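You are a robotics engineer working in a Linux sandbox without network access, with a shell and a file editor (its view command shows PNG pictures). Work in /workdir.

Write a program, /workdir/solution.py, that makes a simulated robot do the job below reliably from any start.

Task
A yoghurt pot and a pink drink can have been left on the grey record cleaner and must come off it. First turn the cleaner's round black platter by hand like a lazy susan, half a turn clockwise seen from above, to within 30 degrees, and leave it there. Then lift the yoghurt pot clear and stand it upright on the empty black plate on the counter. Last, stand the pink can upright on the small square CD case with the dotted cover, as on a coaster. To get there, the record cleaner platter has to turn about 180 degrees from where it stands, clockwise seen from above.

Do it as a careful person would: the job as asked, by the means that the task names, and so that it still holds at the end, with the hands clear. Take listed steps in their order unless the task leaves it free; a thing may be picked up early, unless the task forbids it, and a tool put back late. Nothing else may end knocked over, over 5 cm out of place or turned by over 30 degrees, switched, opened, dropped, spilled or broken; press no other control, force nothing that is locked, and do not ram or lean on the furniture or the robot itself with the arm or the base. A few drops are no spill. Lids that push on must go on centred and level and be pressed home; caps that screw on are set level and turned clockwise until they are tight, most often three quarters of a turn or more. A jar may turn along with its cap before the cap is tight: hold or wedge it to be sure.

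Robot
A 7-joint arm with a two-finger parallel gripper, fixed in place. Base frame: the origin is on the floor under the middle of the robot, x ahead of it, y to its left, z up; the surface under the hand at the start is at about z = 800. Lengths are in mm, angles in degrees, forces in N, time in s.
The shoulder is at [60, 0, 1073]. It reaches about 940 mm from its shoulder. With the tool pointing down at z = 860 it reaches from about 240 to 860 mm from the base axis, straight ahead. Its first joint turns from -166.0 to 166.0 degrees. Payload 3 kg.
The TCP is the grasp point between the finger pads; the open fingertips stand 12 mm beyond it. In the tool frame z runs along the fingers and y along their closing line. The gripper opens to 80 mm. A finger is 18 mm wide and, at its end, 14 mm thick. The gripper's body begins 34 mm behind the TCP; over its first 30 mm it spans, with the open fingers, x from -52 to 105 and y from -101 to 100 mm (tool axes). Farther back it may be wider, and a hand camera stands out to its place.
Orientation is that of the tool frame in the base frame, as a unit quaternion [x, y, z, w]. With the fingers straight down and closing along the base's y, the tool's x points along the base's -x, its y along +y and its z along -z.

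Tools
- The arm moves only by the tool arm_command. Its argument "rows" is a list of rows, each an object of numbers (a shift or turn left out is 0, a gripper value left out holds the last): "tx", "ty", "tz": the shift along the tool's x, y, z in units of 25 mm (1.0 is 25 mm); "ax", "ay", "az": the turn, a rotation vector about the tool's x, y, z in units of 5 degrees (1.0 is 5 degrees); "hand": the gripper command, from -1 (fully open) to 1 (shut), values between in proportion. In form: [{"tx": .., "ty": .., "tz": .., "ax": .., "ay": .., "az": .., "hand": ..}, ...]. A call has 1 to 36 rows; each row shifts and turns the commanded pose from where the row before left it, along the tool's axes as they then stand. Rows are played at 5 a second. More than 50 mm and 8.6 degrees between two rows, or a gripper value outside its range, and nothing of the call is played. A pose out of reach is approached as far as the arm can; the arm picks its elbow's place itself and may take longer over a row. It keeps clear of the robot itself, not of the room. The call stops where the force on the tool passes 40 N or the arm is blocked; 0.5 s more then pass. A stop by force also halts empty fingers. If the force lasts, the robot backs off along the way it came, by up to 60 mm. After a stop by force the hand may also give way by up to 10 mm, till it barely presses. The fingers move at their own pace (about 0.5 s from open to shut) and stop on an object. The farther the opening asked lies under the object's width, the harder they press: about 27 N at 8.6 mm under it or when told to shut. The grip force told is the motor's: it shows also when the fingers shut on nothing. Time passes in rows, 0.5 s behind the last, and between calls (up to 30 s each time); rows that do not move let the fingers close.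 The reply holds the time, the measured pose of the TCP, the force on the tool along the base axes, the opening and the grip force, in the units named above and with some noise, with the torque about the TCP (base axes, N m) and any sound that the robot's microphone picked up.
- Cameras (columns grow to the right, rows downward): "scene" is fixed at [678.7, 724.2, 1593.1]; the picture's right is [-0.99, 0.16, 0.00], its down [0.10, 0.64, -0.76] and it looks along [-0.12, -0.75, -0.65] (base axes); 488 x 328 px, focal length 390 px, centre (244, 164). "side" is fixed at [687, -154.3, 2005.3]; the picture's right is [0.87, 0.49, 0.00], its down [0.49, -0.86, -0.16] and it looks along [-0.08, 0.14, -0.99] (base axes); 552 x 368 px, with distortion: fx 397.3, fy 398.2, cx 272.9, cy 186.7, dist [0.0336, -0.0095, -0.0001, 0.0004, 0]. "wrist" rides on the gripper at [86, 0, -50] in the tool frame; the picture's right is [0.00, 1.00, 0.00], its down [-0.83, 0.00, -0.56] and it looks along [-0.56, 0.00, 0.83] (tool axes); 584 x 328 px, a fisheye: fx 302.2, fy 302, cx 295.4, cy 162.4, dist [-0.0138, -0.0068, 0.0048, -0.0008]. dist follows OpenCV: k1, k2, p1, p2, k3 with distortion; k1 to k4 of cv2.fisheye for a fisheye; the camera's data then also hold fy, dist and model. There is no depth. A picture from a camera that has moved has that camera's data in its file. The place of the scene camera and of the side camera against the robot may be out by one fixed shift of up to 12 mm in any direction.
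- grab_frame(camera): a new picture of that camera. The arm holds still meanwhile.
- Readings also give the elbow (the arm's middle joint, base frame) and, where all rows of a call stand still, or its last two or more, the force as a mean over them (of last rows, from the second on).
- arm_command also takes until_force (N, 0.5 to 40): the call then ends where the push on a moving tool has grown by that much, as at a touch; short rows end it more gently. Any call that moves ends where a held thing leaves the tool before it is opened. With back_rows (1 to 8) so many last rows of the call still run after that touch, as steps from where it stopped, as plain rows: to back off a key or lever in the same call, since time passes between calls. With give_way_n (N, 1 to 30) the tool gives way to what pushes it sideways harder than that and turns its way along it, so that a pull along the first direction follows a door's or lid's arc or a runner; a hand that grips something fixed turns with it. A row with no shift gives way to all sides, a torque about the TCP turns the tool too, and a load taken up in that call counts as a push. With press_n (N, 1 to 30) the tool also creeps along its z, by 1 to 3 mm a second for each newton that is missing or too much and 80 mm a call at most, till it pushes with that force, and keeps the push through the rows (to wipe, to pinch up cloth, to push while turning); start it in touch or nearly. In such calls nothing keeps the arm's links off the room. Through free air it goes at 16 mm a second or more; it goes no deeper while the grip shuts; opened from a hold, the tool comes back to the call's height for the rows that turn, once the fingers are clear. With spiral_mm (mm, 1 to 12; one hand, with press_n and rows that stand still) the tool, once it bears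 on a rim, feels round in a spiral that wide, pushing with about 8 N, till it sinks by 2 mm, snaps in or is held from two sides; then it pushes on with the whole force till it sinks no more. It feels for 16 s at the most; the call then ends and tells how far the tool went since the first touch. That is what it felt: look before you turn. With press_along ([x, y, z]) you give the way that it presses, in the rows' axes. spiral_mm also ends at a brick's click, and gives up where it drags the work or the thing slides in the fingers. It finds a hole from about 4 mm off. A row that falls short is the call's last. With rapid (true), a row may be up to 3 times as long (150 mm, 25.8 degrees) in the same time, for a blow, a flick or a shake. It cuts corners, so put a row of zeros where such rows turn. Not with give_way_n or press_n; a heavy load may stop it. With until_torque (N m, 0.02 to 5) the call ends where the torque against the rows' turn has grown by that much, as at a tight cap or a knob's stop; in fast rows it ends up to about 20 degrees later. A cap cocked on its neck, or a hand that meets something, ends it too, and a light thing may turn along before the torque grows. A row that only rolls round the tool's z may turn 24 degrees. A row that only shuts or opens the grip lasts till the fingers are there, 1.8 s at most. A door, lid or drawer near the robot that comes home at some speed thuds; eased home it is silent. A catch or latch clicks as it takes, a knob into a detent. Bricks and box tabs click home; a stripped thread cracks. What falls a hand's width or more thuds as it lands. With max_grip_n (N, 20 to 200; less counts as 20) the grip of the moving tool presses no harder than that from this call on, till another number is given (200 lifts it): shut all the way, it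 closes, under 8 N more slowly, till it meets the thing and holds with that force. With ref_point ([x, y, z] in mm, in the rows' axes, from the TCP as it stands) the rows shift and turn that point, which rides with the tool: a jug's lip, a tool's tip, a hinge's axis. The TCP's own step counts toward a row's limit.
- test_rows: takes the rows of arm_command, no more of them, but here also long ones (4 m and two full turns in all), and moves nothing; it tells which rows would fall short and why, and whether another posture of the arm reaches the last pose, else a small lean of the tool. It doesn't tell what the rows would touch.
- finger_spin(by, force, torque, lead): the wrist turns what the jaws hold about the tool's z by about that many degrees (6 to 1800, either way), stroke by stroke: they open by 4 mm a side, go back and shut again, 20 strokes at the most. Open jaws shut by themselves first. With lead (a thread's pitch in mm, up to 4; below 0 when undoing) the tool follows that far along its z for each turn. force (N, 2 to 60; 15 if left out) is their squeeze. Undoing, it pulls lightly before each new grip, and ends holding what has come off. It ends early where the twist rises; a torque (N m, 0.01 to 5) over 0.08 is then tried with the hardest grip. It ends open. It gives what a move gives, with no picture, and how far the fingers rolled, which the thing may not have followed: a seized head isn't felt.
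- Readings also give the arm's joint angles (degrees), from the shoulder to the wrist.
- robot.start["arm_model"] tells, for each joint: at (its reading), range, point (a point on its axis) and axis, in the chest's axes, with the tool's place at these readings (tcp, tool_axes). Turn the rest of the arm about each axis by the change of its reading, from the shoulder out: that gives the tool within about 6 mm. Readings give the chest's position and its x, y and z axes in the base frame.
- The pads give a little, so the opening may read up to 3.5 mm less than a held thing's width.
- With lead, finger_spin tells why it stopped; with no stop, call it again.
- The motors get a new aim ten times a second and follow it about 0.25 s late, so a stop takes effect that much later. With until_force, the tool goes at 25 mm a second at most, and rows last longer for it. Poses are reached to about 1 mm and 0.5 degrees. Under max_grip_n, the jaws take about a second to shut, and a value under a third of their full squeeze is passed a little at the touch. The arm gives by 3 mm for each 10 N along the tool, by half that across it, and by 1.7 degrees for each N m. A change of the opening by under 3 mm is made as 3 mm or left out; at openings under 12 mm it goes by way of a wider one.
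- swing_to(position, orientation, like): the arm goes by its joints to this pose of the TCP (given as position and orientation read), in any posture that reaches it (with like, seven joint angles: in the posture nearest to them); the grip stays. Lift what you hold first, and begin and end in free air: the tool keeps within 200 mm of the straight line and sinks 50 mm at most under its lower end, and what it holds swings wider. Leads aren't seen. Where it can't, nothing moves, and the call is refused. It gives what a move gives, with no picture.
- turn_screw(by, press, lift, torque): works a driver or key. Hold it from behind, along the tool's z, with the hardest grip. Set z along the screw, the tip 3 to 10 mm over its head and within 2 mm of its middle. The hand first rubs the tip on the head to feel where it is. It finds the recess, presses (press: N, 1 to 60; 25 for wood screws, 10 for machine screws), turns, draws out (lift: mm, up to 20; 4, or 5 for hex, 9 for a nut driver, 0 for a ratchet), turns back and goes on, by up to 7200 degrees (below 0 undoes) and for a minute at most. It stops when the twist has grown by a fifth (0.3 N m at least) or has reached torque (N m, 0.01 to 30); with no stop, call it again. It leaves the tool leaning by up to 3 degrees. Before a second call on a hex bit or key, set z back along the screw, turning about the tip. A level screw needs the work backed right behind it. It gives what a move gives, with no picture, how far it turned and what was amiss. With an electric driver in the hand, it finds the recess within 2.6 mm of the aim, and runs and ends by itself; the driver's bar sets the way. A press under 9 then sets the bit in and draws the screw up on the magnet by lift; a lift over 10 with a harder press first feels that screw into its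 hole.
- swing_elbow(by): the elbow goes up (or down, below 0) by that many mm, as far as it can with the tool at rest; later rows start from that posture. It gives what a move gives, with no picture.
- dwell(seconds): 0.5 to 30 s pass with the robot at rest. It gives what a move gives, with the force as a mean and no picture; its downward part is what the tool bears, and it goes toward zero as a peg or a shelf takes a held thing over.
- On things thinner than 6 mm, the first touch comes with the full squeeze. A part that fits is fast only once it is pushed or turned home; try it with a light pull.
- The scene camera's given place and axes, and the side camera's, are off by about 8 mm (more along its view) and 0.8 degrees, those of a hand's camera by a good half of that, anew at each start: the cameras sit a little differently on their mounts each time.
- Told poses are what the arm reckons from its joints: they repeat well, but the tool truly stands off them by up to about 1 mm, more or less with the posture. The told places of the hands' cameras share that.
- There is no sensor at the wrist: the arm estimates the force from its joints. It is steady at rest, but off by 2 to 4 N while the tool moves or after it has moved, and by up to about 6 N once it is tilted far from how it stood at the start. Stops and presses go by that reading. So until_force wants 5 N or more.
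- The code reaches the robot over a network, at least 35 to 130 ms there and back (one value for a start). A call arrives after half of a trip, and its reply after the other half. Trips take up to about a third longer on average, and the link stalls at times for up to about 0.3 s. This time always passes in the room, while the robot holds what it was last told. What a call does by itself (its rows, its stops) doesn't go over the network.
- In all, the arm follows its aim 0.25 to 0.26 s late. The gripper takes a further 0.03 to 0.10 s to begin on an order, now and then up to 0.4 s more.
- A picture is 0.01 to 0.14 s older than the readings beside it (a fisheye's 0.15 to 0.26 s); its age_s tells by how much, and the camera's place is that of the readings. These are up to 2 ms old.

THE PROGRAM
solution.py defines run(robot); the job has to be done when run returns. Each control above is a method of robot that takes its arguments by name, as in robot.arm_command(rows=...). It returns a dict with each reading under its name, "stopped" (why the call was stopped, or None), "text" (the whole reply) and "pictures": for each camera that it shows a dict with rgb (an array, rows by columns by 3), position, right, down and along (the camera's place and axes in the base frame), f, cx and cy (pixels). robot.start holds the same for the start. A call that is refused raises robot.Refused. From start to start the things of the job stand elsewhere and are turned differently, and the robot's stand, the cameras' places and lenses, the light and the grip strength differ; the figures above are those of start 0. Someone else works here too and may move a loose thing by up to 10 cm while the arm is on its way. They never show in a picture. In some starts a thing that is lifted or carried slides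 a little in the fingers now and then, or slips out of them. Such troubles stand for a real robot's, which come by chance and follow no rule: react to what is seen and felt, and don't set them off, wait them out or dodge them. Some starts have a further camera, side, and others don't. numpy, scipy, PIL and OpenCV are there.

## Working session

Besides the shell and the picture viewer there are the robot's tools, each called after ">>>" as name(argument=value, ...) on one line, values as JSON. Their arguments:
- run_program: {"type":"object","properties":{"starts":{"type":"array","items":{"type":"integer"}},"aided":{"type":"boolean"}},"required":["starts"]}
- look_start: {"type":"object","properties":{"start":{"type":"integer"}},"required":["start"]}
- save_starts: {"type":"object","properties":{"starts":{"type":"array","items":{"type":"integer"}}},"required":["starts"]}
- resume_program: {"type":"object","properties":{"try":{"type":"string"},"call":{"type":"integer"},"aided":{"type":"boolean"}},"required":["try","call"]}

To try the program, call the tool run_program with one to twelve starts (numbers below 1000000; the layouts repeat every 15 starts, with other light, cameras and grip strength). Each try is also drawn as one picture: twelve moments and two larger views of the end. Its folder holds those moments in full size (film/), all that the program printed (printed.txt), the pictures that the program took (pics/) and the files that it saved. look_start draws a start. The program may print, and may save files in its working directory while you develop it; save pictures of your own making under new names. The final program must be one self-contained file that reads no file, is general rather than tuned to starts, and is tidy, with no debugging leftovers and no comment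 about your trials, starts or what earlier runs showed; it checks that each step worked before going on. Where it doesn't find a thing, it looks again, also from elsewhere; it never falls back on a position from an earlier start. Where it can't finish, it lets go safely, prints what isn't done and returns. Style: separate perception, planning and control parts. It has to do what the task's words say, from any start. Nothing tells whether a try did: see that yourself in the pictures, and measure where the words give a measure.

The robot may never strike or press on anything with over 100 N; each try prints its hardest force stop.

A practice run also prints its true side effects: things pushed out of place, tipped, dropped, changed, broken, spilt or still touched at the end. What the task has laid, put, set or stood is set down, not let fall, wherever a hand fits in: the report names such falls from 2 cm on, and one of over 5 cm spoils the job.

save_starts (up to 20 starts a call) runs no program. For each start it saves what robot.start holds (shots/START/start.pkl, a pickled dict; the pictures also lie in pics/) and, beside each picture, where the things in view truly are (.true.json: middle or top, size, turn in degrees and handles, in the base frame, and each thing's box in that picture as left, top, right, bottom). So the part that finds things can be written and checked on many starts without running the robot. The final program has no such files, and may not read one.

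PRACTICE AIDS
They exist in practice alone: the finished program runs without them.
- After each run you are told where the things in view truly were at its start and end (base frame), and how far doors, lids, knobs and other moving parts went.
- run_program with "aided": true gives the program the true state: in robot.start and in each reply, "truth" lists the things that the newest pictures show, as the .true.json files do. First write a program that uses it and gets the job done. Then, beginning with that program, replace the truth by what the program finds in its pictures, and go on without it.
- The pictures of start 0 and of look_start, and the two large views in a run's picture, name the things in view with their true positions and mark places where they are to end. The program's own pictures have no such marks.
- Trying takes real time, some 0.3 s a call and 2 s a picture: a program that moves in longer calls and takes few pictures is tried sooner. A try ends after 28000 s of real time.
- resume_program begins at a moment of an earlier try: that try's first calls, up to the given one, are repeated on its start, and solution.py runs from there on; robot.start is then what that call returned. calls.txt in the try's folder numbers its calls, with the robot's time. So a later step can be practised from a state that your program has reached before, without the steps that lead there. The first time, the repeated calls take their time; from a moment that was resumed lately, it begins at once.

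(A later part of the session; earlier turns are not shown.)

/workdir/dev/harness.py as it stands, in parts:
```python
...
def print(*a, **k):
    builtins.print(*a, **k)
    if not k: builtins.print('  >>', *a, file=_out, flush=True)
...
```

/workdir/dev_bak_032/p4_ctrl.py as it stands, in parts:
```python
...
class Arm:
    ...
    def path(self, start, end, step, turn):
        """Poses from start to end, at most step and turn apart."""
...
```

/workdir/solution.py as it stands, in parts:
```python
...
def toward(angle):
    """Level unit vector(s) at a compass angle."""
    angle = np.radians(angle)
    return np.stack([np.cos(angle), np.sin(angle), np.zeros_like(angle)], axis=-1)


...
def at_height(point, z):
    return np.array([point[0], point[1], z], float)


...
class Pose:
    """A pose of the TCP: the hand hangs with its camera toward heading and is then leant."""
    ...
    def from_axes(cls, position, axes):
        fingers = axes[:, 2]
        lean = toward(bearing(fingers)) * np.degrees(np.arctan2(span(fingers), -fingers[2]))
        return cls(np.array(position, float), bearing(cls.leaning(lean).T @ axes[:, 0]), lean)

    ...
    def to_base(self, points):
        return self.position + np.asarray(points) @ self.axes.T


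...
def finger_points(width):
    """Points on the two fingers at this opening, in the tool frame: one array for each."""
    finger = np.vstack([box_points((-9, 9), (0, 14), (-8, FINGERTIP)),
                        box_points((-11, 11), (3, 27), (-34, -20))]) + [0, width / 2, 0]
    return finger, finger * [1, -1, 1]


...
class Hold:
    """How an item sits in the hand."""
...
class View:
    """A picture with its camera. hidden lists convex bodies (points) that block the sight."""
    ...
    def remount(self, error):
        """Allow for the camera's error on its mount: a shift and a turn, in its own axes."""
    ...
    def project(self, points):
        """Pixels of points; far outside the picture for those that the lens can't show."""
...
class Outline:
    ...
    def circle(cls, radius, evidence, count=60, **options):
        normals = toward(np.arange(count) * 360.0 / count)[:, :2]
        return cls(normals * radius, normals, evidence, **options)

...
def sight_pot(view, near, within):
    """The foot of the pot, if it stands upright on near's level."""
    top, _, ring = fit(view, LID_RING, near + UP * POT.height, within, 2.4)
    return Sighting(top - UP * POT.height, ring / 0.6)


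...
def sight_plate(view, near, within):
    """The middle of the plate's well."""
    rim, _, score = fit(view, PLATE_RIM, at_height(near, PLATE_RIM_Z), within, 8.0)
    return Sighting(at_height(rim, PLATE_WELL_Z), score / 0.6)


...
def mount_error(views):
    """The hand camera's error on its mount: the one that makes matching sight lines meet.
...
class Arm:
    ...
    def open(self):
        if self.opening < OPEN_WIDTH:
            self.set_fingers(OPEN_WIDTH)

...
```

```bash
cd /workdir && sed -n 1404,1883p solution.py
```

```text
class Eyes:
    """Takes pictures, and allows for the hand camera's error on its mount."""

    def __init__(self, robot, arm):
        self.robot, self.arm = robot, arm
        self.mount_error = np.zeros(6)
        self.fixed_cameras = [name for name in robot.start["pictures"] if name != "wrist"]

    def hand_view(self, picture, hold=None):
        pose = self.arm.pose
        hidden = [pose.to_base(finger) for finger in finger_points(self.arm.width)]
        if hold:
            hidden.append(pose.to_base(hold.points))
        return View(picture, hidden).remount(self.mount_error)

    def at_start(self):
        pictures = self.robot.start["pictures"]
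        return [self.hand_view(pictures["wrist"])] + [View(pictures[c]) for c in self.fixed_cameras]

    def picture(self, camera):
        return self.robot.grab_frame(camera=camera)["pictures"][camera]

    def look(self, hold=None):
        return self.hand_view(self.picture("wrist"), hold)

    def from_afar(self):
        """New views of the fixed cameras, one by one; they place things only roughly."""
        return (View(self.picture(camera)) for camera in self.fixed_cameras)

    def calibrate(self, views):
        """Find the mount's error from these views and correct them; tells whether that worked."""
        error, agreeing = mount_error(views)
        if agreeing < 60:
            return False
        self.mount_error = error
        for view in views:
            view.remount(error)
        return True


# ----------------------------------------------------------------------------------------------
# The job
# ----------------------------------------------------------------------------------------------

HALF_TURN, TURN_AIM, TURN_PLAY = 180.0, 10.0, 22.0
NEARBY = 140.0              # how far from its last place a thing is looked for first
UNMOVED = 8.0               # a thing that is seen within this of its last place hasn't been moved
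HOVER = 25.0                # a held item is lifted and lowered slowly over this height
SWING_ROOM = 80.0           # and a lying one over this, so that it can swing down freely
SIDES = ((-90, 14), (-180, 34), (60, 14), (0, 0))       # roll and tip of the hand for a look
RIM_SIDES = (100, 120, 150, 180, 210, 240, 270)         # whence the platter's side is looked at


class Job:
    """The steps of the job; each raises Setback where it doesn't work out."""

    def __init__(self, robot):
        self.arm = Arm(robot)
        self.reach = self.arm.reach
        self.eyes = Eyes(robot, self.arm)
        self.scene = Scene()
        self.hold = None
        self.taken_from = None
        self.failed_grasps = []
        self.followed_up = []
        self.platter = Platter(None, {})
        self.placed = {POT: False, CAN: False}

    @property
    def turn_left(self):
        return HALF_TURN - self.platter.turned

    @property
    def items_left(self):
        return [item for item, placed in self.placed.items() if not placed]

    def left_to_do(self):
        steps = [f"stand the {item.name} on the {item.goal}" for item in self.items_left]
        if abs(self.turn_left) > TURN_PLAY:
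            steps.insert(0, "turn the platter half a turn clockwise")
        return steps

    # Getting about

    def go(self, end):
        """Bring the hand to a pose, or as near over it as is clear."""
        self.note_grip()
        if self.hold:
            self.carry(end)
            return
        obstacles = self.scene.obstacles()
        way = plan_travel(self.reach, self.arm.pose, end, obstacles)
        if way is None:
            raise Setback("there is no clear way for the hand")
        self.arm.move(*way)
        if clearance(self.arm.pose.to_base(OPEN_HAND), obstacles) > 60:
            self.arm.untwist()

    def carry(self, end):
        """The same with an item in the hand, which is kept low and has to arrive."""
        item = self.hold.item
        way = plan_carry(self.reach, self.arm.pose, end, self.scene.obstacles(), self.hold)
        if way is None:
            raise Setback(f"there is no clear way for the {item.name}")
        self.arm.glide(way)
        self.note_grip()
        if not self.hold:
            raise Setback(f"the {item.name} has slipped out")

    def views_from(self, poses):
        """Views from these poses, one by one; those that the hand can't get to are left out."""
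        for pose in poses:
            with reported():
                self.go(pose)
                yield self.eyes.look(self.hold)

    def views_of(self, target):
        """Views of a place from several sides, the handiest first."""
        sides = sorted(SIDES, key=lambda side: abs(side[0] - self.arm.roll))
        return self.views_from(viewpoint(self.reach, target, *side, 360.0) for side in sides)

    def sweep(self, near):
        """Views of the whole counter from high up."""
        ahead = self.reach.bearing(near)
        return self.views_from(self.reach.pose(ahead + offset, 480.0, 1240.0, lean_out=-10)
                               for offset in (0, 40, -40, -75))

    def views_all_over(self, near):
        return itertools.chain(self.eyes.from_afar(), self.sweep(near))

    # Finding things

    def survey(self):
        """Calibrate the hand's camera, and find all the things and how the platter stands."""
        scene, views, here = self.scene, self.eyes.at_start(), self.arm.pose.position
        if not (scene.note_cleaner(views, self.reach.shoulder, 1000.0)
                or any(scene.note_cleaner([v], here, 700.0) for v in self.views_all_over(here))):
            raise Setback("the record cleaner was not found")
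        views = self.calibrate(views[:1])
        pivot = scene.cleaner.pivot
        if not (scene.note_cleaner(views[1:], pivot, NEARBY)
                or any(scene.note_cleaner([v], pivot, NEARBY) for v in self.views_of(pivot))):
            raise Setback("the record cleaner was not found from close by")
        for item, offset in ((POT, (-300, -100)), (CAN, (0, -500))):
            near = scene.cleaner.point(*offset, COUNTER_Z)
            if not scene.note_goal(item, views[1:], near, 330.0):
                self.find_goal(item, near)
        glimpses = [sight_mark(view, scene.cleaner.pivot) for view in views[1:]]
        mark = self.find_mark([max(glimpses, key=lambda glimpse: glimpse.belief).yaw])
        self.platter = Platter(mark, self.find_riders())

    def calibrate(self, views):
        """Look over the cleaner and the counter till the views tell the camera's mount."""
        point = self.scene.cleaner.point
        rounds = [[(point(-280, -80, COUNTER_Z), 0, 12, 520),
                   (point(-60, 0, DECK_Z), -60, 8, 400),
                   (point(-120, 60, DECK_Z), -120, 18, 400),
                   (point(-100, -430, COUNTER_Z), -180, 34, 470),
                   (point(0, 0, PLATTER_Z), -180, 34, 360)],
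                  [(point(-120, -160, DECK_Z), -180, 40, 330),
                   (point(-120, -160, DECK_Z), -90, 10, 330),
                   (point(-120, 0, DECK_Z), 0, 0, 380),
                   (point(0, 0, PLATTER_Z), -170, 30, 340)]]
        for stations in rounds:
            views = views + list(self.views_from(viewpoint(self.reach, *s) for s in stations))
            if self.eyes.calibrate(views):
                return views
        raise Setback("the hand's camera could not be calibrated")

    def find_goal(self, item, near):
        """Look for an item's goal all over the counter."""
        if not any(self.scene.note_goal(item, [v], near, 600.0) for v in self.views_all_over(near)):
            raise Setback(f"the {item.goal} was not found")

    def find_item(self, item, near):
        """Look for an item about a place, then farther afield; returns the view that shows it.

        Other things can look like it, so it has to be at that place or be seen twice.
        """
        likely = [near]
        for views, within in ((self.views_of(near), 1.5 * NEARBY), (self.sweep(near), 450.0)):
            for view in views:
                earlier = list(likely)
                for sight in SIGHT_ITEM[item]:
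                    for found in self.scene.sightings(item, sight, view, near, within):
                        if any(np.linalg.norm(found.position - place) < 15 for place in earlier):
                            self.scene.note_sighting(item, found)
                            return view
                        likely.append(found.position)
        raise Setback(f"the {item.name} was not found")

    def find_riders(self):
        """Look at the cleaner till the items yet to be moved are seen; returns those that ride."""
        scene, missing = self.scene, self.items_left
        for view in self.views_of(scene.cleaner.pivot) if missing else ():
            scene.note_cleaner([view], scene.cleaner.pivot, NEARBY, unless_within=15.0)
            missing = [item for item in missing
                       if not scene.note_item(item, view, scene.cleaner.pivot, NEARBY)]
            if not missing:
                break
        for item in missing:
            self.find_item(item, scene.feet.get(item, scene.cleaner.pivot))
        return scene.riders()

    def find_mark(self, likely):
        """Look round the platter for its mark; returns that one's bearing, or None.

        A glint can look like the mark, so it has to be at a likely bearing or be seen twice.
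        """
        cleaner = self.scene.cleaner
        sides = sorted(RIM_SIDES, key=lambda side: abs(wrap(cleaner.yaw + side - likely[0])))
        for view in self.views_from(rim_viewpoint(self.reach, cleaner, side) for side in sides):
            found = best_sighting(sight_mark, [view], cleaner.pivot)
            if found and any(abs(wrap(found.yaw - angle)) < 6 for angle in likely):
                return found.yaw
            if found:
                likely = likely + [found.yaw]
        return None

    # Turning the platter

    def turn_platter(self):
        """Stroke the platter round till it is seen half a turn from how it stood."""
        for _ in range(12):
            riders = self.find_riders()
            if abs(self.turn_left) <= TURN_AIM or self.platter.is_upset(riders):
                self.measure_turn(riders)
                if abs(self.turn_left) <= TURN_AIM:
                    break
            stroke = (plan_stroke(self.reach, self.scene, self.turn_left, margin=14.0)
                      or plan_stroke(self.reach, self.scene, self.turn_left, margin=6.0))
            if stroke is None:
                break
            with reported():
                self.platter.turned += self.drag(stroke)
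        self.arm.open()
        if abs(self.turn_left) > TURN_PLAY:
            raise Setback(f"the platter has turned by {self.platter.turned:.0f} degrees")

    def measure_turn(self, riders):
        """Look how far the platter has turned."""
        platter, mark = self.platter, None
        if platter.first_mark is not None:
            turns = platter.turn_by_riders(riders), platter.turned
            mark = self.find_mark([platter.first_mark - turn for turn in turns])
        platter.correct(mark, riders)

    def check_unmoved(self):
        """See that no item shows at a new place; each such sighting is followed up only once."""
        view = self.eyes.look()
        for item in self.items_left:
            foot = self.scene.feet[item]
            seen = next(self.scene.sightings(item, SIGHT_ITEM[item][0], view, foot, NEARBY), None)
            known = [foot] + self.followed_up
            if seen and all(span(seen.position - place) > 1.5 * UNMOVED for place in known):
                self.followed_up.append(seen.position)
                raise Setback(f"the {item.name} seems to have been moved")

    def drag(self, stroke):
        """Press the fingertips on the platter and draw it along; returns the hand's turn."""
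        first, pivot = stroke.poses[0], self.scene.cleaner.pivot
        self.arm.shut()
        self.go(first.shifted(UP * 200))
        self.check_unmoved()
        self.arm.move(first.shifted(UP * HEADROOM), first.shifted(UP * 12))
        touched = self.arm.touch_down(first.shifted(-UP * 8), first.position[2])
        level = UP * (self.arm.pose.position[2] - first.position[2])
        if not touched or level[2] > 7:
            raise Setback("the fingers did not meet the platter")
        self.arm.play([pose.shifted(level) for pose in [first] + stroke.poses], press_n=8.0)
        driven = bearing(first.position - pivot) - bearing(self.arm.pose.position - pivot)
        with reported():
            self.arm.move(self.arm.pose.shifted(UP * 25), step=10.0, precision=12.0)
        return wrap(driven, stroke.turn / 2)

    # Moving an item

    def transfer(self, item):
        """Stand an item on its goal, and take it up again till it is seen well on it."""
        for _ in range(10):
            with reported():
                if not self.hold:
                    if self.platter.is_upset({item: self.scene.offset(item)}):
                        self.turn_platter()
                    self.pick(item)
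                self.put()
            self.note_grip()
            if not self.hold and self.is_placed(item):
                return
        raise Setback(f"the {item.name} could not be stood on the {item.goal}")

    def note_grip(self):
        """Feel for the held item: it may have slid down to its neck, or out of the fingers."""
        if self.hold and not self.arm.holding:
            foot = self.hold.foot(self.arm.pose)
            self.scene.feet[self.hold.item] = at_height(foot, self.scene.level_at(foot))
            self.hold = None
            self.arm.open()
        elif self.hold and self.arm.width < self.hold.item.hold_widths[0]:
            self.hold = replace(self.hold, sag=28.0)

    def is_placed(self, item):
        """Look whether an item stands well on its goal."""
        scene, self.placed[item] = self.scene, False
        view = self.find_item(item, scene.feet[item])
        self.platter.seat(scene.riders())
        view.blank_out(item_points(item, scene.feet[item]))
        scene.note_goal(item, [view], scene.goals[item], NEARBY)
        self.placed[item] = item not in scene.fallen and scene.miss(item) <= item.play
        return self.placed[item]

    def pick(self, item):
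        """Take an item up in a way that lets the hand stand it on its goal."""
        grasp = plan_grasp(self.reach, self.scene, item, self.failed_grasps)
        if grasp is None and item in self.scene.fallen:
            self.shift(item)
            grasp = plan_grasp(self.reach, self.scene, item, self.failed_grasps)
        if grasp is None:
            raise Setback(f"the {item.name} can't be reached")
        self.lift(item, grasp)

    def shift(self, item):
        """Lay a fallen item nearer, or the other way round, so that it can be stood up."""
        plan = plan_shift(self.reach, self.scene, item, self.failed_grasps)
        if plan is None:
            raise Setback(f"the {item.name} can't be reached")
        grasp, place, pose = plan
        try:
            self.lift(item, grasp)
            self.carry(pose.shifted(UP * HOVER))
            self.set_down(pose)
        finally:
            self.let_down()
        self.find_item(item, place)

    def close_in(self, item, grasp):
        """Bring the open hand before an item; returns the pose that takes it."""
        scene = self.scene
        planned = pose = grasp_pose(self.reach, scene, *grasp)
        back = -pose.axes[:, 2] * APPROACH
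        self.go(pose.shifted(back + UP * 70))
        for _ in range(2):
            if item not in scene.fallen:    # a lying item doesn't show whole from so near
                seen = scene.note_item(item, self.eyes.look(), scene.feet[item], NEARBY)
                pose = grasp_pose(self.reach, scene, *grasp)
                if not seen or np.linalg.norm(pose.position - planned.position) > UNMOVED:
                    raise Setback(f"the {item.name} is not where it was")
            self.arm.move(pose.shifted(back))
        return pose

    def lift(self, item, grasp):
        """Grip an item and lift it off what it rests on."""
        self.failed_grasps.append(grasp)
        pose = self.close_in(item, grasp)
        if self.arm.feel(pose, step=5.0, force=8.0):
            raise Setback(f"the fingers met something on the way to the {item.name}")
        if not self.arm.grasp(item):
            self.arm.open()
            raise Setback(f"the fingers did not get the {item.name}")
        self.hold, self.taken_from, self.failed_grasps = grasp[0], self.scene.take(item), []
        self.platter.seats.pop(item, None)
        height = SWING_ROOM if self.hold.righting else HOVER
        self.arm.move(self.arm.pose.shifted(UP * height), step=10.0, precision=8.0)
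        self.note_grip()
        if self.hold and self.hold.sag:
            self.set_down(pose)
        if not self.hold:
            raise Setback(f"the {item.name} has slid in the fingers")

    def station(self, foot):
        """The hand's pose for standing the held item at foot."""
        _, pose = plan_set_down(self.reach, self.hold, foot, self.scene.obstacles(), self.arm.roll)
        if pose is None:
            raise Setback(f"there is no room for the hand to set the {self.hold.item.name} down")
        return pose

    def put(self):
        """Carry the held item to its goal and leave it on it."""
        item = self.hold.item
        if self.hold.righting:
            self.stand_up(item)
        else:
            self.check_goal(item)
            self.stand_at(self.scene.goals[item])

    def stand_up(self, item):
        """Turn a lying item upright and stand it on its goal or, short of that, on the counter.

        It can swing in the fingers, so it is looked at before that turn and after it.
        """
        for _ in range(2):
            tip, earlier = sight_held_can(self.eyes.look(), self.arm.pose), self.hold.tip
            if abs(tip - earlier) < 20:     # no more than two looks can differ by
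                tip = (tip + earlier) / 2
            self.hold = replace(self.hold, tip=tip)
            foot = plan_foothold(self.reach, self.scene, self.hold, self.arm.roll)
            if foot is None:
                raise Setback(f"there is no room for the hand to stand the {item.name} up")
            self.carry(self.station(foot).shifted(UP * HOVER))
        self.set_down(self.station(foot))

    def check_goal(self, item):
        """Carry the held item toward its goal, and see that this is still in its place."""
        goal = self.scene.goals[item]
        pose = self.station(goal)
        # A hand that leans camera up sees past the item from some way back, others from above.
        vantage = UP * HOVER - toward(pose.heading) * 100 if self.hold.tip > 20 else UP * 130
        self.carry(pose.shifted(vantage))
        if not self.scene.note_goal(item, [self.eyes.look(self.hold)], goal, NEARBY):
            self.find_goal(item, goal)
            raise Setback(f"the {item.goal} was not in sight")
        if span(self.scene.goals[item] - goal) > 3 * UNMOVED:
            raise Setback(f"the {item.goal} has been moved")

    def stand_at(self, foot):
        self.carry(self.station(foot).shifted(UP * HOVER))
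        self.set_down(self.station(foot))

    def set_down(self, pose):
        """Lower the held item from above a pose till it bears, and leave it there."""
        self.arm.move(pose.shifted(UP * HOVER), step=20.0)
        if not self.arm.holding:
            raise Setback(f"the {self.hold.item.name} has slipped out")
        if not self.arm.touch_down(pose.shifted(-UP * (6 + self.hold.sag)), pose.position[2]):
            raise Setback(f"the {self.hold.item.name} met nothing to stand on")
        self.release()

    def let_down(self):
        """Lower an item that is still held onto whatever is beneath it, and let go."""
        self.note_grip()
        if self.hold:
            lowest = self.arm.pose.to_base(self.hold.points)[:, 2].min()
            with reported():
                self.arm.feel(self.arm.pose.shifted(UP * (COUNTER_Z - 5.0 - lowest)))
            self.release()

    def release(self):
        self.arm.open()
        self.note_grip()
        pose = self.arm.pose
        self.arm.move(pose.shifted(-pose.axes[:, 2] * APPROACH), step=15.0)

    def withdraw(self):
        """End with empty hands, clear of everything; a held item goes back to where it was."""
        self.note_grip()
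        if self.hold:
            with reported():
                self.stand_at(self.taken_from)
        with reported():
            self.let_down()
            self.arm.open()
            self.go(self.arm.pose.with_height(max(self.arm.pose.position[2], 1150.0)))


@contextmanager
def reported():
    """Tell of a setback and carry on."""
    try:
        yield
    except Setback as setback:
        print(f"Setback: {setback}.")


def run(robot):
    job = Job(robot)
    with reported():
        job.survey()
        job.turn_platter()
        job.transfer(POT)
        job.transfer(CAN)
        job.turn_platter()
        if not job.is_placed(POT):
            job.transfer(POT)
    job.withdraw()
    if job.left_to_do():
        print(f"Not done: {'; '.join(job.left_to_do())}.")
    else:
        print(f"Done; the platter has turned by {job.platter.turned:.0f} degrees.")
```

```bash
cd /workdir && cat > /tmp/chk712.py <<'E'
import sys, json, numpy as np, cv2
sys.path.insert(0,'/workdir')
import solution as S
from PIL import Image
def load(n, run='runs/045_start712'):
    j=json.load(open(f'{run}/pics/{n}_wrist.json')); j['rgb']=np.array(Image.open(f'{run}/pics/{n}_wrist.png').convert('RGB')); return S.View(j)
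cal=[load(n) for n in ('000','003','005','008','010','013')]
err,ag=S.mount_error(cal); print('mount',err.round(2),ag)
tiles=[]
for n in ('000','003','005','008','072','082','084','113'):
    v=load(n).remount(err)
    s=S.sight_plate(v,np.array([170,370,806.]),140)
    print(n,s.position.round(1),round(s.belief,2))
    if n in('003','072','082','113'):
        im=v.rgb.astype(np.uint8).copy()
        for c,col in ((s.position,(255,0,0)),(np.array([166,375,0.]),(0,255,0))):
            px=v.project(S.at_height(c,S.PLATE_RIM_Z)+S.toward(np.arange(0,360,6.))*99)
            for p in px: cv2.circle(im,tuple(int(round(x)) for x in p),1,col,-1)
        tiles.append(im)
Image.fromarray(np.vstack([np.hstack(tiles[:2]),np.hstack(tiles[2:])])).save('/tmp/p712.png')
for n in ('082','084','113'):
    v=load(n).remount(err); s=S.sight_pot(v,np.array([185,367,806.]),60); print('pot',n,s.position.round(1),round(s.belief,2))
E
python3 /tmp/chk712.py; rm -rf __pycache__
```

```text
mount [ 2.02 -1.79  0.31  0.17  0.4   0.13] 126
000 [166. 375. 806.] 1.62
003 [168.2 375.2 806. ] 1.54
005 [168.8 374.2 806. ] 1.28
008 [166.2 374.8 806. ] 1.02
072 [167.  375.2 806. ] 1.19
082 [166.8 374.5 806. ] 1.49
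084 [166.2 374.8 806. ] 1.6
113 [167.5 375.  806. ] 1.43
pot 082 [187.7 368.2 806. ] 1.62
pot 084 [187.4 367.6 806. ] 1.64
pot 113 [186.5 368.2 806. ] 1.64
```

View /tmp/p712.png

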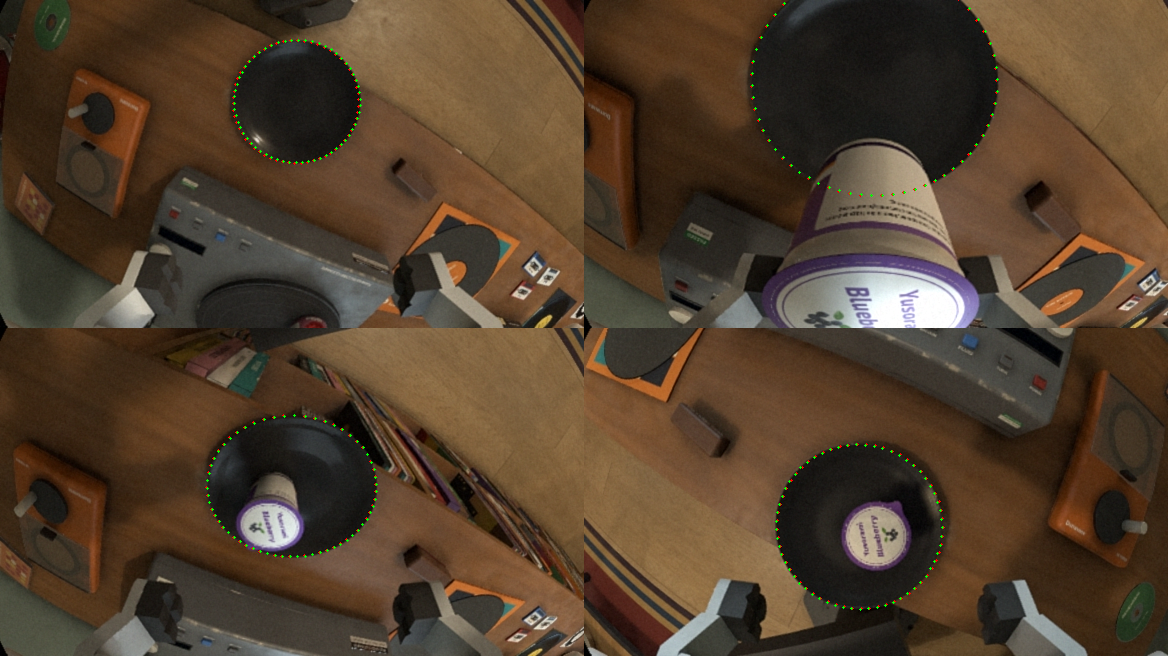

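```bash
cd /workdir && sed -n 1108,1143p solution.py; sed -n 245,362p solution.py; python3 - <<'E'
import json,numpy as np
for n in ('072','082'):
    j=json.load(open(f'runs/045_start712/pics/{n}_wrist.json'))
    r,d,a=(np.array(j[k]) for k in('right','down','along'))
    x=-0.83*d-0.56*a; z=-0.56*d+0.83*a
    print(n,'tcp',(np.array(j['position'])-86*x+50*z).round(1),'z',z.round(2))
E
```

```text
SHIFTING_TIPS = (-90, 90, -75, 75, -60, 60, -45)    # these serve to lay it elsewhere
APPROACH = 55.0             # the last part of the way to an item, along the fingers


def rate_station(reach, pose, obstacles):
    """How good a pose is for taking or leaving an item; -inf where it is unsafe or too far."""
    spare = reach.spare(pose)
    if spare < 8:
        return -np.inf
    hand = reach.outline(pose)
    way = np.vstack([hand - pose.axes[:, 2] * back for back in (0, APPROACH / 2, APPROACH)])
    gap = clearance(way, obstacles)
    return 2 * min(gap, 22.0) + 0.5 * min(spare, 40.0) if gap > 3 else -np.inf


def plan_set_down(reach, hold, goal, obstacles, roll_now):
    """The best (merit, pose) for standing the held item on goal, or as near as reach allows."""
    inward = -toward(reach.bearing(goal))
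    for short in (0.0, 5.0, 10.0, 16.0, 22.0, 28.0):
        poses = [hold.pose(reach, goal + inward * short, roll) for roll in ROLLS]
        merits = [rate_station(reach, pose, obstacles) - 0.05 * abs(roll - roll_now) - 2 * short
                  for pose, roll in zip(poses, ROLLS)]
        if np.isfinite(max(merits)):
            return max(merits), poses[int(np.argmax(merits))]
    return -np.inf, None


def plan_foothold(reach, scene, hold, roll_now):
    """Where to stand the held item: on its goal or else at the nearest free place; or None."""
    goal, obstacles = scene.goals[hold.item], scene.obstacles()
    places = sorted(scene.cleaner.counter_beside(), key=lambda at: span(at - goal))
    free = [(at, 40.0) for at in places if scene.room_at([at]) > hold.item.radius + MARGIN]
    return next((foot for foot, least in [(goal, 0.0)] + free
                 if plan_set_down(reach, hold, foot, obstacles, roll_now)[0] > least), None)




class Reach:
    """The arm as seen from its shoulder: what it reaches, and natural paths between poses."""
    STRETCH, FOLD = 719.0, 213.0        # shoulder to wrist, with the elbow straight and fully bent
    WRIST_BACK, WRIST_ASIDE = 207.0, 88.0
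    ROLL_MIDDLE, ROLL_PLAY = -45.0, 150.0

    def __init__(self, shoulder):
        self.shoulder = np.array(shoulder, float)

    def bearing(self, point):
        return bearing(point - self.shoulder)

    def distance(self, point):
        return span(point - self.shoulder)

    def pose(self, direction, distance, z, roll=0.0, lean_out=0.0, lean_left=0.0):
        """A pose by polar coordinates; at roll 0 the camera is on the robot's side of the hand."""
        position = at_height(self.shoulder + toward(direction) * distance, z)
        lean = toward(direction) * lean_out + toward(direction + 90.0) * lean_left
        return Pose(position, direction + 180.0 - roll, lean)

    def polar(self, pose):
        direction = self.bearing(pose.position)
        roll = wrap(direction + 180.0 - pose.heading, self.ROLL_MIDDLE)
        return np.array([direction, self.distance(pose.position), pose.position[2], roll,
                         pose.lean @ toward(direction), pose.lean @ toward(direction + 90.0)])

    def between(self, start, end, shares):
        """Poses at these shares of the way from start to end, all kept within reach."""
        first, last = self.polar(start), self.polar(end)
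        return [self.drawn_in(self.pose(*(first + (last - first) * share))) for share in shares]

    def stretch(self, pose):
        """The distance from the shoulder to the wrist at this pose."""
        fingers = pose.axes[:, 2]
        out = pose.position - self.WRIST_BACK * fingers - self.shoulder
        along = out @ fingers
        return np.hypot(along, np.linalg.norm(out - along * fingers) - self.WRIST_ASIDE)

    def outline(self, pose):
        """Points on the open hand and on the forearm's end at this pose."""
        fingers = pose.axes[:, 2]
        bend = np.cross(pose.position - self.shoulder, fingers)
        bend /= np.linalg.norm(bend)
        inward = np.cross(bend, fingers)
        wrist = pose.position - self.WRIST_BACK * fingers + self.WRIST_ASIDE * inward
        return np.vstack([pose.to_base(OPEN_HAND), wrist + WRIST_DRUM @ [fingers, inward, bend]])

    def spare(self, pose):
        """How far the arm is from its limits at this pose; below 0 where it can't get there."""
        if abs(self.polar(pose)[3] - self.ROLL_MIDDLE) > self.ROLL_PLAY:
            return -np.inf
        stretch = self.stretch(pose)
        return min(self.STRETCH - stretch, stretch - self.FOLD)

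    def drawn_in(self, pose, spare=5.0):
        """The pose, moved toward the shoulder or away from it as far as the arm needs."""
        outward = toward(self.bearing(pose.position))
        for _ in range(6):
            here = self.stretch(pose)
            wanted = np.clip(here, self.FOLD + spare, self.STRETCH - spare)
            if abs(wanted - here) < 0.2:
                break
            pose = pose.shifted(outward * (wanted - here))
        return pose

    def tipped(self, point, roll, tip):
        """A hand at point with a level closing line; a tip above 0 lifts its camera's side."""
        heading = self.bearing(point) + 180.0 - roll
        return Pose(np.array(point, float), heading, toward(heading) * tip)


@dataclass(frozen=True)
class Hold:
    """How an item sits in the hand."""
    item: Item
    tip: float
    sag: float = 0.0        # how far it may have slid down
    righting: bool = False  # whether it is taken up lying in order to be stood up
    by_foot: bool = False   # whether a lying item is taken as if its foot were its top

    @property
    def hang(self):
        return self.item.height - self.item.hold_depth + self.sag

    @property
    def axes(self):
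        """The tool's axes in the item's own."""
        return Pose(np.zeros(3), 0.0, toward(0.0) * self.tip).axes

    @property
    def points(self):
        """Points on the item, in the tool frame."""
        return item_points(self.item, -UP * self.hang) @ self.axes + [0, 0, PAD]

    def pose(self, reach, foot, roll):
        """The hand's pose with the item's foot at foot."""
        pose = reach.tipped(foot + UP * self.hang, roll, self.tip)
        return pose.shifted(-pose.axes[:, 2] * PAD)

    def lying_pose(self, under, yaw, swing):
        """The hand's pose on the item as it lies, swung about the item's axis from straight up."""
        item, turn = self.item, laid(yaw + 180.0 * self.by_foot, swing + 180.0 * (self.tip > 0))
        axes = turn @ self.axes
        pads = under + UP * item.radius + turn[:, 2] * (item.height / 2 - item.hold_depth)
        return Pose.from_axes(pads - axes[:, 2] * 2 * PAD, axes)

    def foot(self, pose):
        return pose.to_base([0, 0, PAD]) - UP * self.hang


# ----------------------------------------------------------------------------------------------
# Perception
#
# A picture is rectified onto the level plane in which a feature lies, and a model of the feature
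# is slid over it. Pixels are three logarithms: brightness, red over green and blue over green.
072 tcp [166.7 375.9 989.8] z [-0.    0.01 -1.  ]
082 tcp [ 134.9  266.  1056.5] z [ 0. -0. -1.]
```

```bash
cd /workdir && cat > /tmp/chk712b.py <<'E'
import sys, json, numpy as np, cv2
sys.path.insert(0,'/workdir'); sys.dont_write_bytecode=True
import solution as S
from PIL import Image
def pic(n, run='runs/045_start712'):
    j=json.load(open(f'{run}/pics/{n}_wrist.json')); j['rgb']=np.array(Image.open(f'{run}/pics/{n}_wrist.png').convert('RGB')); return j
err=np.array([2.02,-1.79,0.31,0.17,0.4,0.13])
j=pic('072'); r,d,a=(np.array(j[k]) for k in('right','down','along'))
x=-0.83*d-0.56*a; z=-0.56*d+0.83*a; x/=np.linalg.norm(x); z/=np.linalg.norm(z)
pose=S.Pose.from_axes(np.array(j['position'])-86*x+50*z,np.column_stack([x,r,z]))
hold=S.Hold(S.POT,0)
hidden=[pose.to_base(f) for f in S.finger_points(60)]+[pose.to_base(hold.points)]
v=S.View(j,hidden).remount(err)
for near in ([166.7,375.9,806],[168,375,806],[166,375,806]):
    s=S.sight_plate(v,np.array(near,float),140); print(s.position.round(1),round(s.belief,2))
E
python3 /tmp/chk712b.py; sed -n 1352,1403p solution.py; ls runs/045_start712/film; cat runs/045_start712/pics/000_side.json; python3 - <<'E'
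import json
for n in ('000_scene',): print(open(f'/workdir/runs/045_start712/pics/{n}.json').read())
E
```

```text
[167.  375.2 806. ] 1.56
[167.  375.2 806. ] 1.56
[167.  375.5 806. ] 1.55
            waypoints = (poses[-1],)

    def feel(self, end, step=2.0, force=6.0):
        """Creep straight toward a pose; tells whether the hand touched something on the way."""
        start = self.pose.position
        count = max(1, int(np.ceil(np.linalg.norm(end.position - start) / step)))
        way = [replace(end, position=start + (end.position - start) * share)
               for share in np.arange(1, count + 1) / count]
        stopped = self.play(way, until_force=force)
        if stopped and "as much as was asked" not in stopped:
            raise Setback(f"the arm was stopped ({stopped})")
        return bool(stopped)

    def touch_down(self, end, expected_z):
        """Sink toward a pose till something bears; a touch well above expected_z is tried twice."""
        touched_at = np.inf
        while self.feel(end):
            z = self.pose.position[2]
            if z < expected_z + 2.0 or z > touched_at - 1.0:
                return True
            touched_at = z
        return False

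    def set_fingers(self, opening, most=20.0):
        self.opening = opening
        self.call(self.robot.arm_command, rows=self.rows([self.pose] * 4), max_grip_n=most)

    def open(self):
        if self.opening < OPEN_WIDTH:
            self.set_fingers(OPEN_WIDTH)

    def shut(self):
        if self.opening > 0:
            self.set_fingers(0.0)

    def grasp(self, item):
        """Close on an item no harder than needed; tells whether the fingers have it."""
        enough, most = item.squeeze
        for opening in item.openings:
            self.set_fingers(opening, most)
            if self.reading["grip_force"] >= enough:
                break
        return self.holding and item.hold_widths[0] < self.width < item.hold_widths[1]

    def untwist(self):
        """Bring the arm back into its upright plane where it has wandered far out of it."""
        _, _, twist, elbow, _, wrist, roll = self.reading["joint angles"]
        if abs(twist) > 50:
            like = [self.reach.bearing(self.pose.position), 0.0, 0.0, elbow, 0.0, wrist, roll]
            with suppress(Setback):
                self.call(self.robot.swing_to, position=self.reading["position"],
                          orientation=self.reading["orientation"], like=like)
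00_0s.png
01_13s.png
02_45s.png
03_57s.png
04_73s.png
05_88s.png
06_109s.png
07_132s.png
08_149s.png
09_175s.png
10_207s.png
11_224s.png
{"position": [165.9, 380.8, 1974.0], "right": [0.3762, -0.9265, 0.0], "down": [-0.8931, -0.3626, -0.2661], "along": [0.2466, 0.1001, -0.9639], "f": 268.8, "cx": 272.9, "cy": 186.7, "fy": 269.4, "dist": [0.0336, -0.0095, -0.0001, 0.0004, 0], "model": "radial", "age_s": 0.096}{"position": [-290.2, 718.5, 1606.4], "right": [-0.408, -0.913, 0.0], "down": [-0.5755, 0.2572, -0.7763], "along": [0.7088, -0.3167, -0.6303], "f": 397.7, "cx": 244.0, "cy": 164.0, "age_s": 0.086}
```

```bash
cd /workdir && cp solution.py /workdir/solution_final_045.py && cat > solution.py <<'E'
def show(tag, robot):
    r = robot.grab_frame(camera="wrist")
    pot = [t for t in r.get("truth", []) if "yoghurt" in str(t)]
    print(tag, r["time"], r["position"], r["orientation"], r["force"], r["grip_width"], r["grip_force"], pot)

def run(robot):
    s = robot.start
    print("start", s["time"], s["position"], s["force"], s["grip_width"], s["grip_force"], s.get("stopped"))
    show("resumed", robot)
    robot.arm_command(rows=[{"hand": -1}] * 4, max_grip_n=20)
    show("opened", robot)
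    robot.arm_command(rows=[{"tz": -0.55}] * 4)
    show("raised", robot)
E
```

```text
(no output)
```

>>> resume_program(try="045_start712", call=59, aided=true)

```text
start 712: the program crashed; ended at 155 s after 1 calls; force stops 0; side effects: yoghurt cup is still touched; picture: runs/046_start712/film.png
truly, at the start (base frame, mm): record cleaner platter middle [338.0, 748.0, 924.0], turned to -0.0 degrees (shut 0.0, open 360.0); yoghurt pot middle [377.0, 800.0, 966.0], turned -96.0 degrees; side plate middle [166.0, 375.0, 810.0], turned 44.0 degrees; drink can middle [253.0, 733.0, 989.0], turned -59.0 degrees; compact disc case middle [884.0, 387.0, 805.0], turned -153.0 degrees; record cleaner vacuum button middle [304.0, 544.0, 913.0], slid to -0.0 (shut 0.0, open 2.0)
truly, at the end (base frame, mm): record cleaner platter middle [338.0, 748.0, 924.0], turned to 186.0 degrees (shut 0.0, open 360.0); yoghurt pot middle [166.0, 374.0, 840.0], turned 82.0 degrees; side plate middle [166.0, 375.0, 810.0], turned 44.0 degrees; drink can middle [424.0, 755.0, 989.0], turned 115.0 degrees; compact disc case middle [884.0, 387.0, 805.0], turned -153.0 degrees; record cleaner vacuum button middle [304.0, 544.0, 913.0], slid to -0.0 (shut 0.0, open 2.0); velvet record brush middle [0.0, 566.0, 816.0], turned 125.0 degrees; boxed record set middle [348.0, 317.0, 584.0], turned -45.0 degrees; disc polisher crank middle [500.0, 266.0, 850.0], turned to 0.0 degrees (shut 0.0, open 360.0); record cleaner velvet lips middle [471.0, 563.0, 935.0], slid to -0.0 (shut 0.0, open 4.0); record cleaner middle [361.0, 700.0, 867.0], turned -45.0 degrees; disc polisher middle [552.0, 325.0, 820.0], turned -45.0 degrees; boxed record set middle [35.0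, 630.0, 584.0], turned -45.0 degrees; disc polisher lid middle [586.0, 360.0, 842.0], turned to -0.0 degrees (shut 0.0, open 105.0); record cleaner suction arm middle [516.0, 608.0, 948.0], turned to 0.0 degrees (shut 0.0, open 50.0)
truly, parts that move: record cleaner platter turns from 0 (shut) to 360 (open) degrees: -0 at the start, -0.4 to 186.4 on the way, 186 at the end; record cleaner vacuum button slides from 0 (shut) to 2 (open) mm: -0 at the start, -0 to -0 on the way, -0 at the end; record cleaner velvet lips slides from 0 (shut) to 4 (open) mm: -0 at the start, -0 to -0 on the way, -0 at the end; record cleaner suction arm turns from 0 (shut) to 50 (open) degrees: 0 at the start, 0 to 0 on the way, 0 at the end; disc polisher lid turns from 0 (shut) to 105 (open) degrees: -0 at the start, -0 to -0 on the way, -0 at the end; disc polisher crank turns from 0 (shut) to 360 (open) degrees: 0 at the start, 0 to 0 on the way, 0 at the end; cassette deck power button slides from 0 (shut) to 2 (open) mm: -0 at the start, -0 to -0 on the way, -0 at the end
start 155.2 [166.8, 375.7, 864.6] [-0.3, -2.8, 1.0] 60.8 15.6 stopped in row 3: the force on the tool changed by as much as was asked; the commanded pose now lies on the row's line, as far along as the tool got
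Traceback (most recent call last):
  File "solution.py", line 9, in run
    show("resumed", robot)
    ~~~~^^^^^^^^^^^^^^^^^^
  File "solution.py", line 4, in show
    print(tag, r["time"], r["position"], r["orientation"], r["force"], r["grip_width"], r["grip_force"], pot)
               ~^^^^^^^^
KeyError: 'time'
```

```bash
cd /workdir && md5sum solution_final_045.py runs/045_start712/solution.py && cat > solution.py <<'E'
def run(robot):
    s = robot.start
    print({k: s.get(k) for k in ("time", "position", "force", "grip_width", "grip_force", "stopped")})
    robot.grab_frame(camera="wrist")
E
```

```text
8d0e1638700ace5a2a09bf856aa73b58  solution_final_045.py
8d0e1638700ace5a2a09bf856aa73b58  runs/045_start712/solution.py
```

>>> resume_program(try="045_start712", call=60, aided=true)

```text
start 712: the program ran to its end; ended at 157 s after 1 calls; force stops 0; side effects: yoghurt cup is still touched; picture: runs/047_start712/film.png
truly, at the start (base frame, mm): record cleaner platter middle [338.0, 748.0, 924.0], turned to -0.0 degrees (shut 0.0, open 360.0); yoghurt pot middle [377.0, 800.0, 966.0], turned -96.0 degrees; side plate middle [166.0, 375.0, 810.0], turned 44.0 degrees; drink can middle [253.0, 733.0, 989.0], turned -59.0 degrees; compact disc case middle [884.0, 387.0, 805.0], turned -153.0 degrees; record cleaner vacuum button middle [304.0, 544.0, 913.0], slid to -0.0 (shut 0.0, open 2.0)
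truly, at the end (base frame, mm): record cleaner platter middle [338.0, 748.0, 924.0], turned to 186.0 degrees (shut 0.0, open 360.0); yoghurt pot middle [174.0, 371.0, 840.0], turned 84.0 degrees; side plate middle [166.0, 375.0, 810.0], turned 44.0 degrees; drink can middle [424.0, 755.0, 989.0], turned 115.0 degrees; compact disc case middle [884.0, 387.0, 805.0], turned -153.0 degrees; record cleaner vacuum button middle [304.0, 544.0, 913.0], slid to -0.0 (shut 0.0, open 2.0); velvet record brush middle [0.0, 566.0, 816.0], turned 125.0 degrees; boxed record set middle [348.0, 317.0, 584.0], turned -45.0 degrees; disc polisher crank middle [500.0, 266.0, 850.0], turned to 0.0 degrees (shut 0.0, open 360.0); record cleaner velvet lips middle [471.0, 563.0, 935.0], slid to -0.0 (shut 0.0, open 4.0); record cleaner middle [361.0, 700.0, 867.0], turned -45.0 degrees; disc polisher middle [552.0, 325.0, 820.0], turned -45.0 degrees; boxed record set middle [35.0, 630.0, 584.0], turned -45.0 degrees; disc polisher lid middle [586.0, 360.0, 842.0], turned to -0.0 degrees (shut 0.0, open 105.0); record cleaner suction arm middle [516.0, 608.0, 948.0], turned to 0.0 degrees (shut 0.0, open 50.0)
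truly, parts that move: record cleaner platter turns from 0 (shut) to 360 (open) degrees: -0 at the start, -0 to 186 on the way, 186 at the end; record cleaner vacuum button slides from 0 (shut) to 2 (open) mm: -0 at the start, -0 to -0 on the way, -0 at the end; disc polisher crank turns from 0 (shut) to 360 (open) degrees: 0 at the start, 0 to 0 on the way, 0 at the end; record cleaner velvet lips slides from 0 (shut) to 4 (open) mm: -0 at the start, -0 to -0 on the way, -0 at the end; disc polisher lid turns from 0 (shut) to 105 (open) degrees: -0 at the start, -0 to -0 on the way, -0 at the end; record cleaner suction arm turns from 0 (shut) to 50 (open) degrees: 0 at the start, 0 to 0 on the way, 0 at the end
{'time': 156.8, 'position': [166.9, 375.8, 864.5], 'force': [0.1, -2.2, 0.7], 'grip_width': 79.6, 'grip_force': 0.0, 'stopped': None}
```

>>> resume_program(try="045_start712", call=61, aided=true)

```text
start 712: the program ran to its end; ended at 159 s after 1 calls; force stops 0; side effects: none; picture: runs/048_start712/film.png
truly, at the start (base frame, mm): record cleaner platter middle [338.0, 748.0, 924.0], turned to -0.0 degrees (shut 0.0, open 360.0); yoghurt pot middle [377.0, 800.0, 966.0], turned -96.0 degrees; side plate middle [166.0, 375.0, 810.0], turned 44.0 degrees; drink can middle [253.0, 733.0, 989.0], turned -59.0 degrees; compact disc case middle [884.0, 387.0, 805.0], turned -153.0 degrees; record cleaner vacuum button middle [304.0, 544.0, 913.0], slid to -0.0 (shut 0.0, open 2.0)
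truly, at the end (base frame, mm): record cleaner platter middle [338.0, 748.0, 924.0], turned to 186.0 degrees (shut 0.0, open 360.0); yoghurt pot middle [187.0, 367.0, 840.0], turned 83.0 degrees; side plate middle [166.0, 375.0, 810.0], turned 44.0 degrees; drink can middle [424.0, 755.0, 989.0], turned 115.0 degrees; compact disc case middle [884.0, 387.0, 805.0], turned -153.0 degrees; record cleaner vacuum button middle [304.0, 544.0, 913.0], slid to -0.0 (shut 0.0, open 2.0); record cleaner power button middle [389.0, 460.0, 913.0], slid to -0.0 (shut 0.0, open 2.0); velvet record brush middle [0.0, 566.0, 816.0], turned 125.0 degrees; disc polisher crank middle [500.0, 266.0, 850.0], turned to 0.0 degrees (shut 0.0, open 360.0); record cleaner velvet lips middle [471.0, 563.0, 935.0], slid to -0.0 (shut 0.0, open 4.0); record cleaner middle [361.0, 700.0, 867.0], turned -45.0 degrees; boxed record set middle [348.0, 317.0, 584.0], turned -45.0 degrees; disc polisher middle [552.0, 325.0, 820.0], turned -45.0 degrees; record cleaner suction arm middle [516.0, 608.0, 948.0], turned to 0.0 degrees (shut 0.0, open 50.0); disc polisher lid middle [586.0, 360.0, 842.0], turned to -0.0 degrees (shut 0.0, open 105.0); boxed record set middle [35.0, 630.0, 584.0], turned -45.0 degrees
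truly, parts that move: record cleaner platter turns from 0 (shut) to 360 (open) degrees: -0 at the start, -0 to 186 on the way, 186 at the end; record cleaner vacuum button slides from 0 (shut) to 2 (open) mm: -0 at the start, -0 to -0 on the way, -0 at the end; disc polisher crank turns from 0 (shut) to 360 (open) degrees: 0 at the start, 0 to 0 on the way, 0 at the end; record cleaner velvet lips slides from 0 (shut) to 4 (open) mm: -0 at the start, -0 to -0 on the way, -0 at the end; disc polisher lid turns from 0 (shut) to 105 (open) degrees: -0 at the start, -0 to -0 on the way, -0 at the end; record cleaner suction arm turns from 0 (shut) to 50 (open) degrees: 0 at the start, 0 to 0 on the way, 0 at the end; record cleaner power button slides from 0 (shut) to 2 (open) mm: -0 at the start, -0 to -0 on the way, -0 at the end
{'time': 159.0, 'position': [166.8, 375.3, 919.8], 'force': [-0.2, -0.9, 0.8], 'grip_width': 79.6, 'grip_force': 0.1, 'stopped': None}
```

>>> resume_program(try="045_start712", call=62, aided=true)

```text
start 712: the program ran to its end; ended at 163 s after 1 calls; force stops 0; side effects: none; picture: runs/049_start712/film.png
truly, at the start (base frame, mm): record cleaner platter middle [338.0, 748.0, 924.0], turned to -0.0 degrees (shut 0.0, open 360.0); yoghurt pot middle [377.0, 800.0, 966.0], turned -96.0 degrees; side plate middle [166.0, 375.0, 810.0], turned 44.0 degrees; drink can middle [253.0, 733.0, 989.0], turned -59.0 degrees; compact disc case middle [884.0, 387.0, 805.0], turned -153.0 degrees; record cleaner vacuum button middle [304.0, 544.0, 913.0], slid to -0.0 (shut 0.0, open 2.0)
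truly, at the end (base frame, mm): record cleaner platter middle [338.0, 748.0, 924.0], turned to 186.0 degrees (shut 0.0, open 360.0); yoghurt pot middle [187.0, 367.0, 840.0], turned 83.0 degrees; side plate middle [166.0, 375.0, 810.0], turned 44.0 degrees; drink can middle [424.0, 755.0, 989.0], turned 115.0 degrees; compact disc case middle [884.0, 387.0, 805.0], turned -153.0 degrees; record cleaner turn button middle [361.0, 488.0, 913.0], slid to -0.0 (shut 0.0, open 2.0); record cleaner fluid button middle [332.0, 516.0, 913.0], slid to -0.0 (shut 0.0, open 2.0); record cleaner vacuum button middle [304.0, 544.0, 913.0], slid to -0.0 (shut 0.0, open 2.0); velvet record brush middle [0.0, 566.0, 816.0], turned 125.0 degrees; disc polisher crank middle [500.0, 266.0, 850.0], turned to 0.0 degrees (shut 0.0, open 360.0)
truly, parts that move: record cleaner platter turns from 0 (shut) to 360 (open) degrees: -0 at the start, -0 to 186 on the way, 186 at the end; record cleaner vacuum button slides from 0 (shut) to 2 (open) mm: -0 at the start, -0 to -0 on the way, -0 at the end; disc polisher crank turns from 0 (shut) to 360 (open) degrees: 0 at the start, 0 to 0 on the way, 0 at the end; record cleaner velvet lips slides from 0 (shut) to 4 (open) mm: -0 at the start, -0 to -0 on the way, -0 at the end; disc polisher lid turns from 0 (shut) to 105 (open) degrees: -0 at the start, -0 to -0 on the way, -0 at the end; record cleaner suction arm turns from 0 (shut) to 50 (open) degrees: 0 at the start, 0 to 0 on the way, 0 at the end; record cleaner turn button slides from 0 (shut) to 2 (open) mm: -0 at the start, -0 to -0 on the way, -0 at the end; record cleaner fluid button slides from 0 (shut) to 2 (open) mm: -0 at the start, -0 to -0 on the way, -0 at the end
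{'time': 162.4, 'position': [134.8, 265.7, 1054.8], 'force': [1.3, -2.7, -0.6], 'grip_width': 79.6, 'grip_force': 0.0, 'stopped': None}
```

```bash
cd /workdir && cp solution_final_045.py solution.py && md5sum solution.py
```

```text
8d0e1638700ace5a2a09bf856aa73b58  solution.py
```

```bash
cd /workdir && ls runs/046_start712/pics runs/047_start712/pics runs/048_start712/pics runs/047_start712/film; python3 - <<'E'
import glob
from PIL import Image
ims=[Image.open(sorted(glob.glob(f'runs/0{n}_start712/pics/*_wrist.png'))[-1]).convert('RGB').resize((876,492),Image.LANCZOS) for n in (46,47,48)]
s=Image.new('RGB',(876*2,492*2))
for i,im in enumerate(ims): s.paste(im,((i%2)*876,(i//2)*492))
f=Image.open('runs/047_start712/film.png').crop((0,600,640,1000)).resize((787,492)); s.paste(f,(876,492))
s.save('/tmp/rel.png')
E
ls dev; cat build.sh
```

```text
runs/046_start712/pics:
079_wrist.json
079_wrist.png

runs/047_start712/film:
00_154s.png
01_154s.png
02_154s.png
03_154s.png
04_154s.png
05_154s.png
06_157s.png
07_157s.png
08_157s.png
09_157s.png
10_157s.png
11_157s.png

runs/047_start712/pics:
081_wrist.json
081_wrist.png

runs/048_start712/pics:
082_wrist.json
082_wrist.png
base0.py
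cam.py
close.png
counter.png
drop.py
e1.py
e2.py
e3.py
ev.py
harness.py
held.pkl
label.npy
layouts.pkl
mkprobe.sh
p0_head.py
p1_geom.py
p2_perc.py
p3_plan.py
p4_ctrl.py
p5_job.py
perturb.py
probe.py
short.txt
spin.py
t1.py
t10.py
t11.py
t12.py
t13.py
t14.py
t15.py
t16.py
t17.py
t18.py
t19.py
t2.py
t20.py
t21.py
t22.py
t23.py
t24.py
t25.py
t26.py
t27.py
t28.py
t29.py
t3.py
t30.py
t31.py
t32.py
t33.py
t34.py
t35.py
t36.py
t37.py
t38.py
t39.py
t4.py
t40.py
t41.py
t42.py
t43.py
t44.py
t5.py
t50.py
t51.py
t52.py
t53.py
t54.py
t55.py
t56.py
t6.py
t7.py
t8.py
t8b.py
t9.py
cd /workdir; cat dev/p0_head.py dev/p1_geom.py dev/p2_perc.py dev/p3_plan.py dev/p4_ctrl.py dev/p5_job.py > solution.py
[ "$1" = dev ] && cat dev/harness.py >> solution.py
[ -n "$2" ] && cat dev/$2.py >> solution.py
python3 -c "import runpy; runpy.run_path('solution.py')"
```

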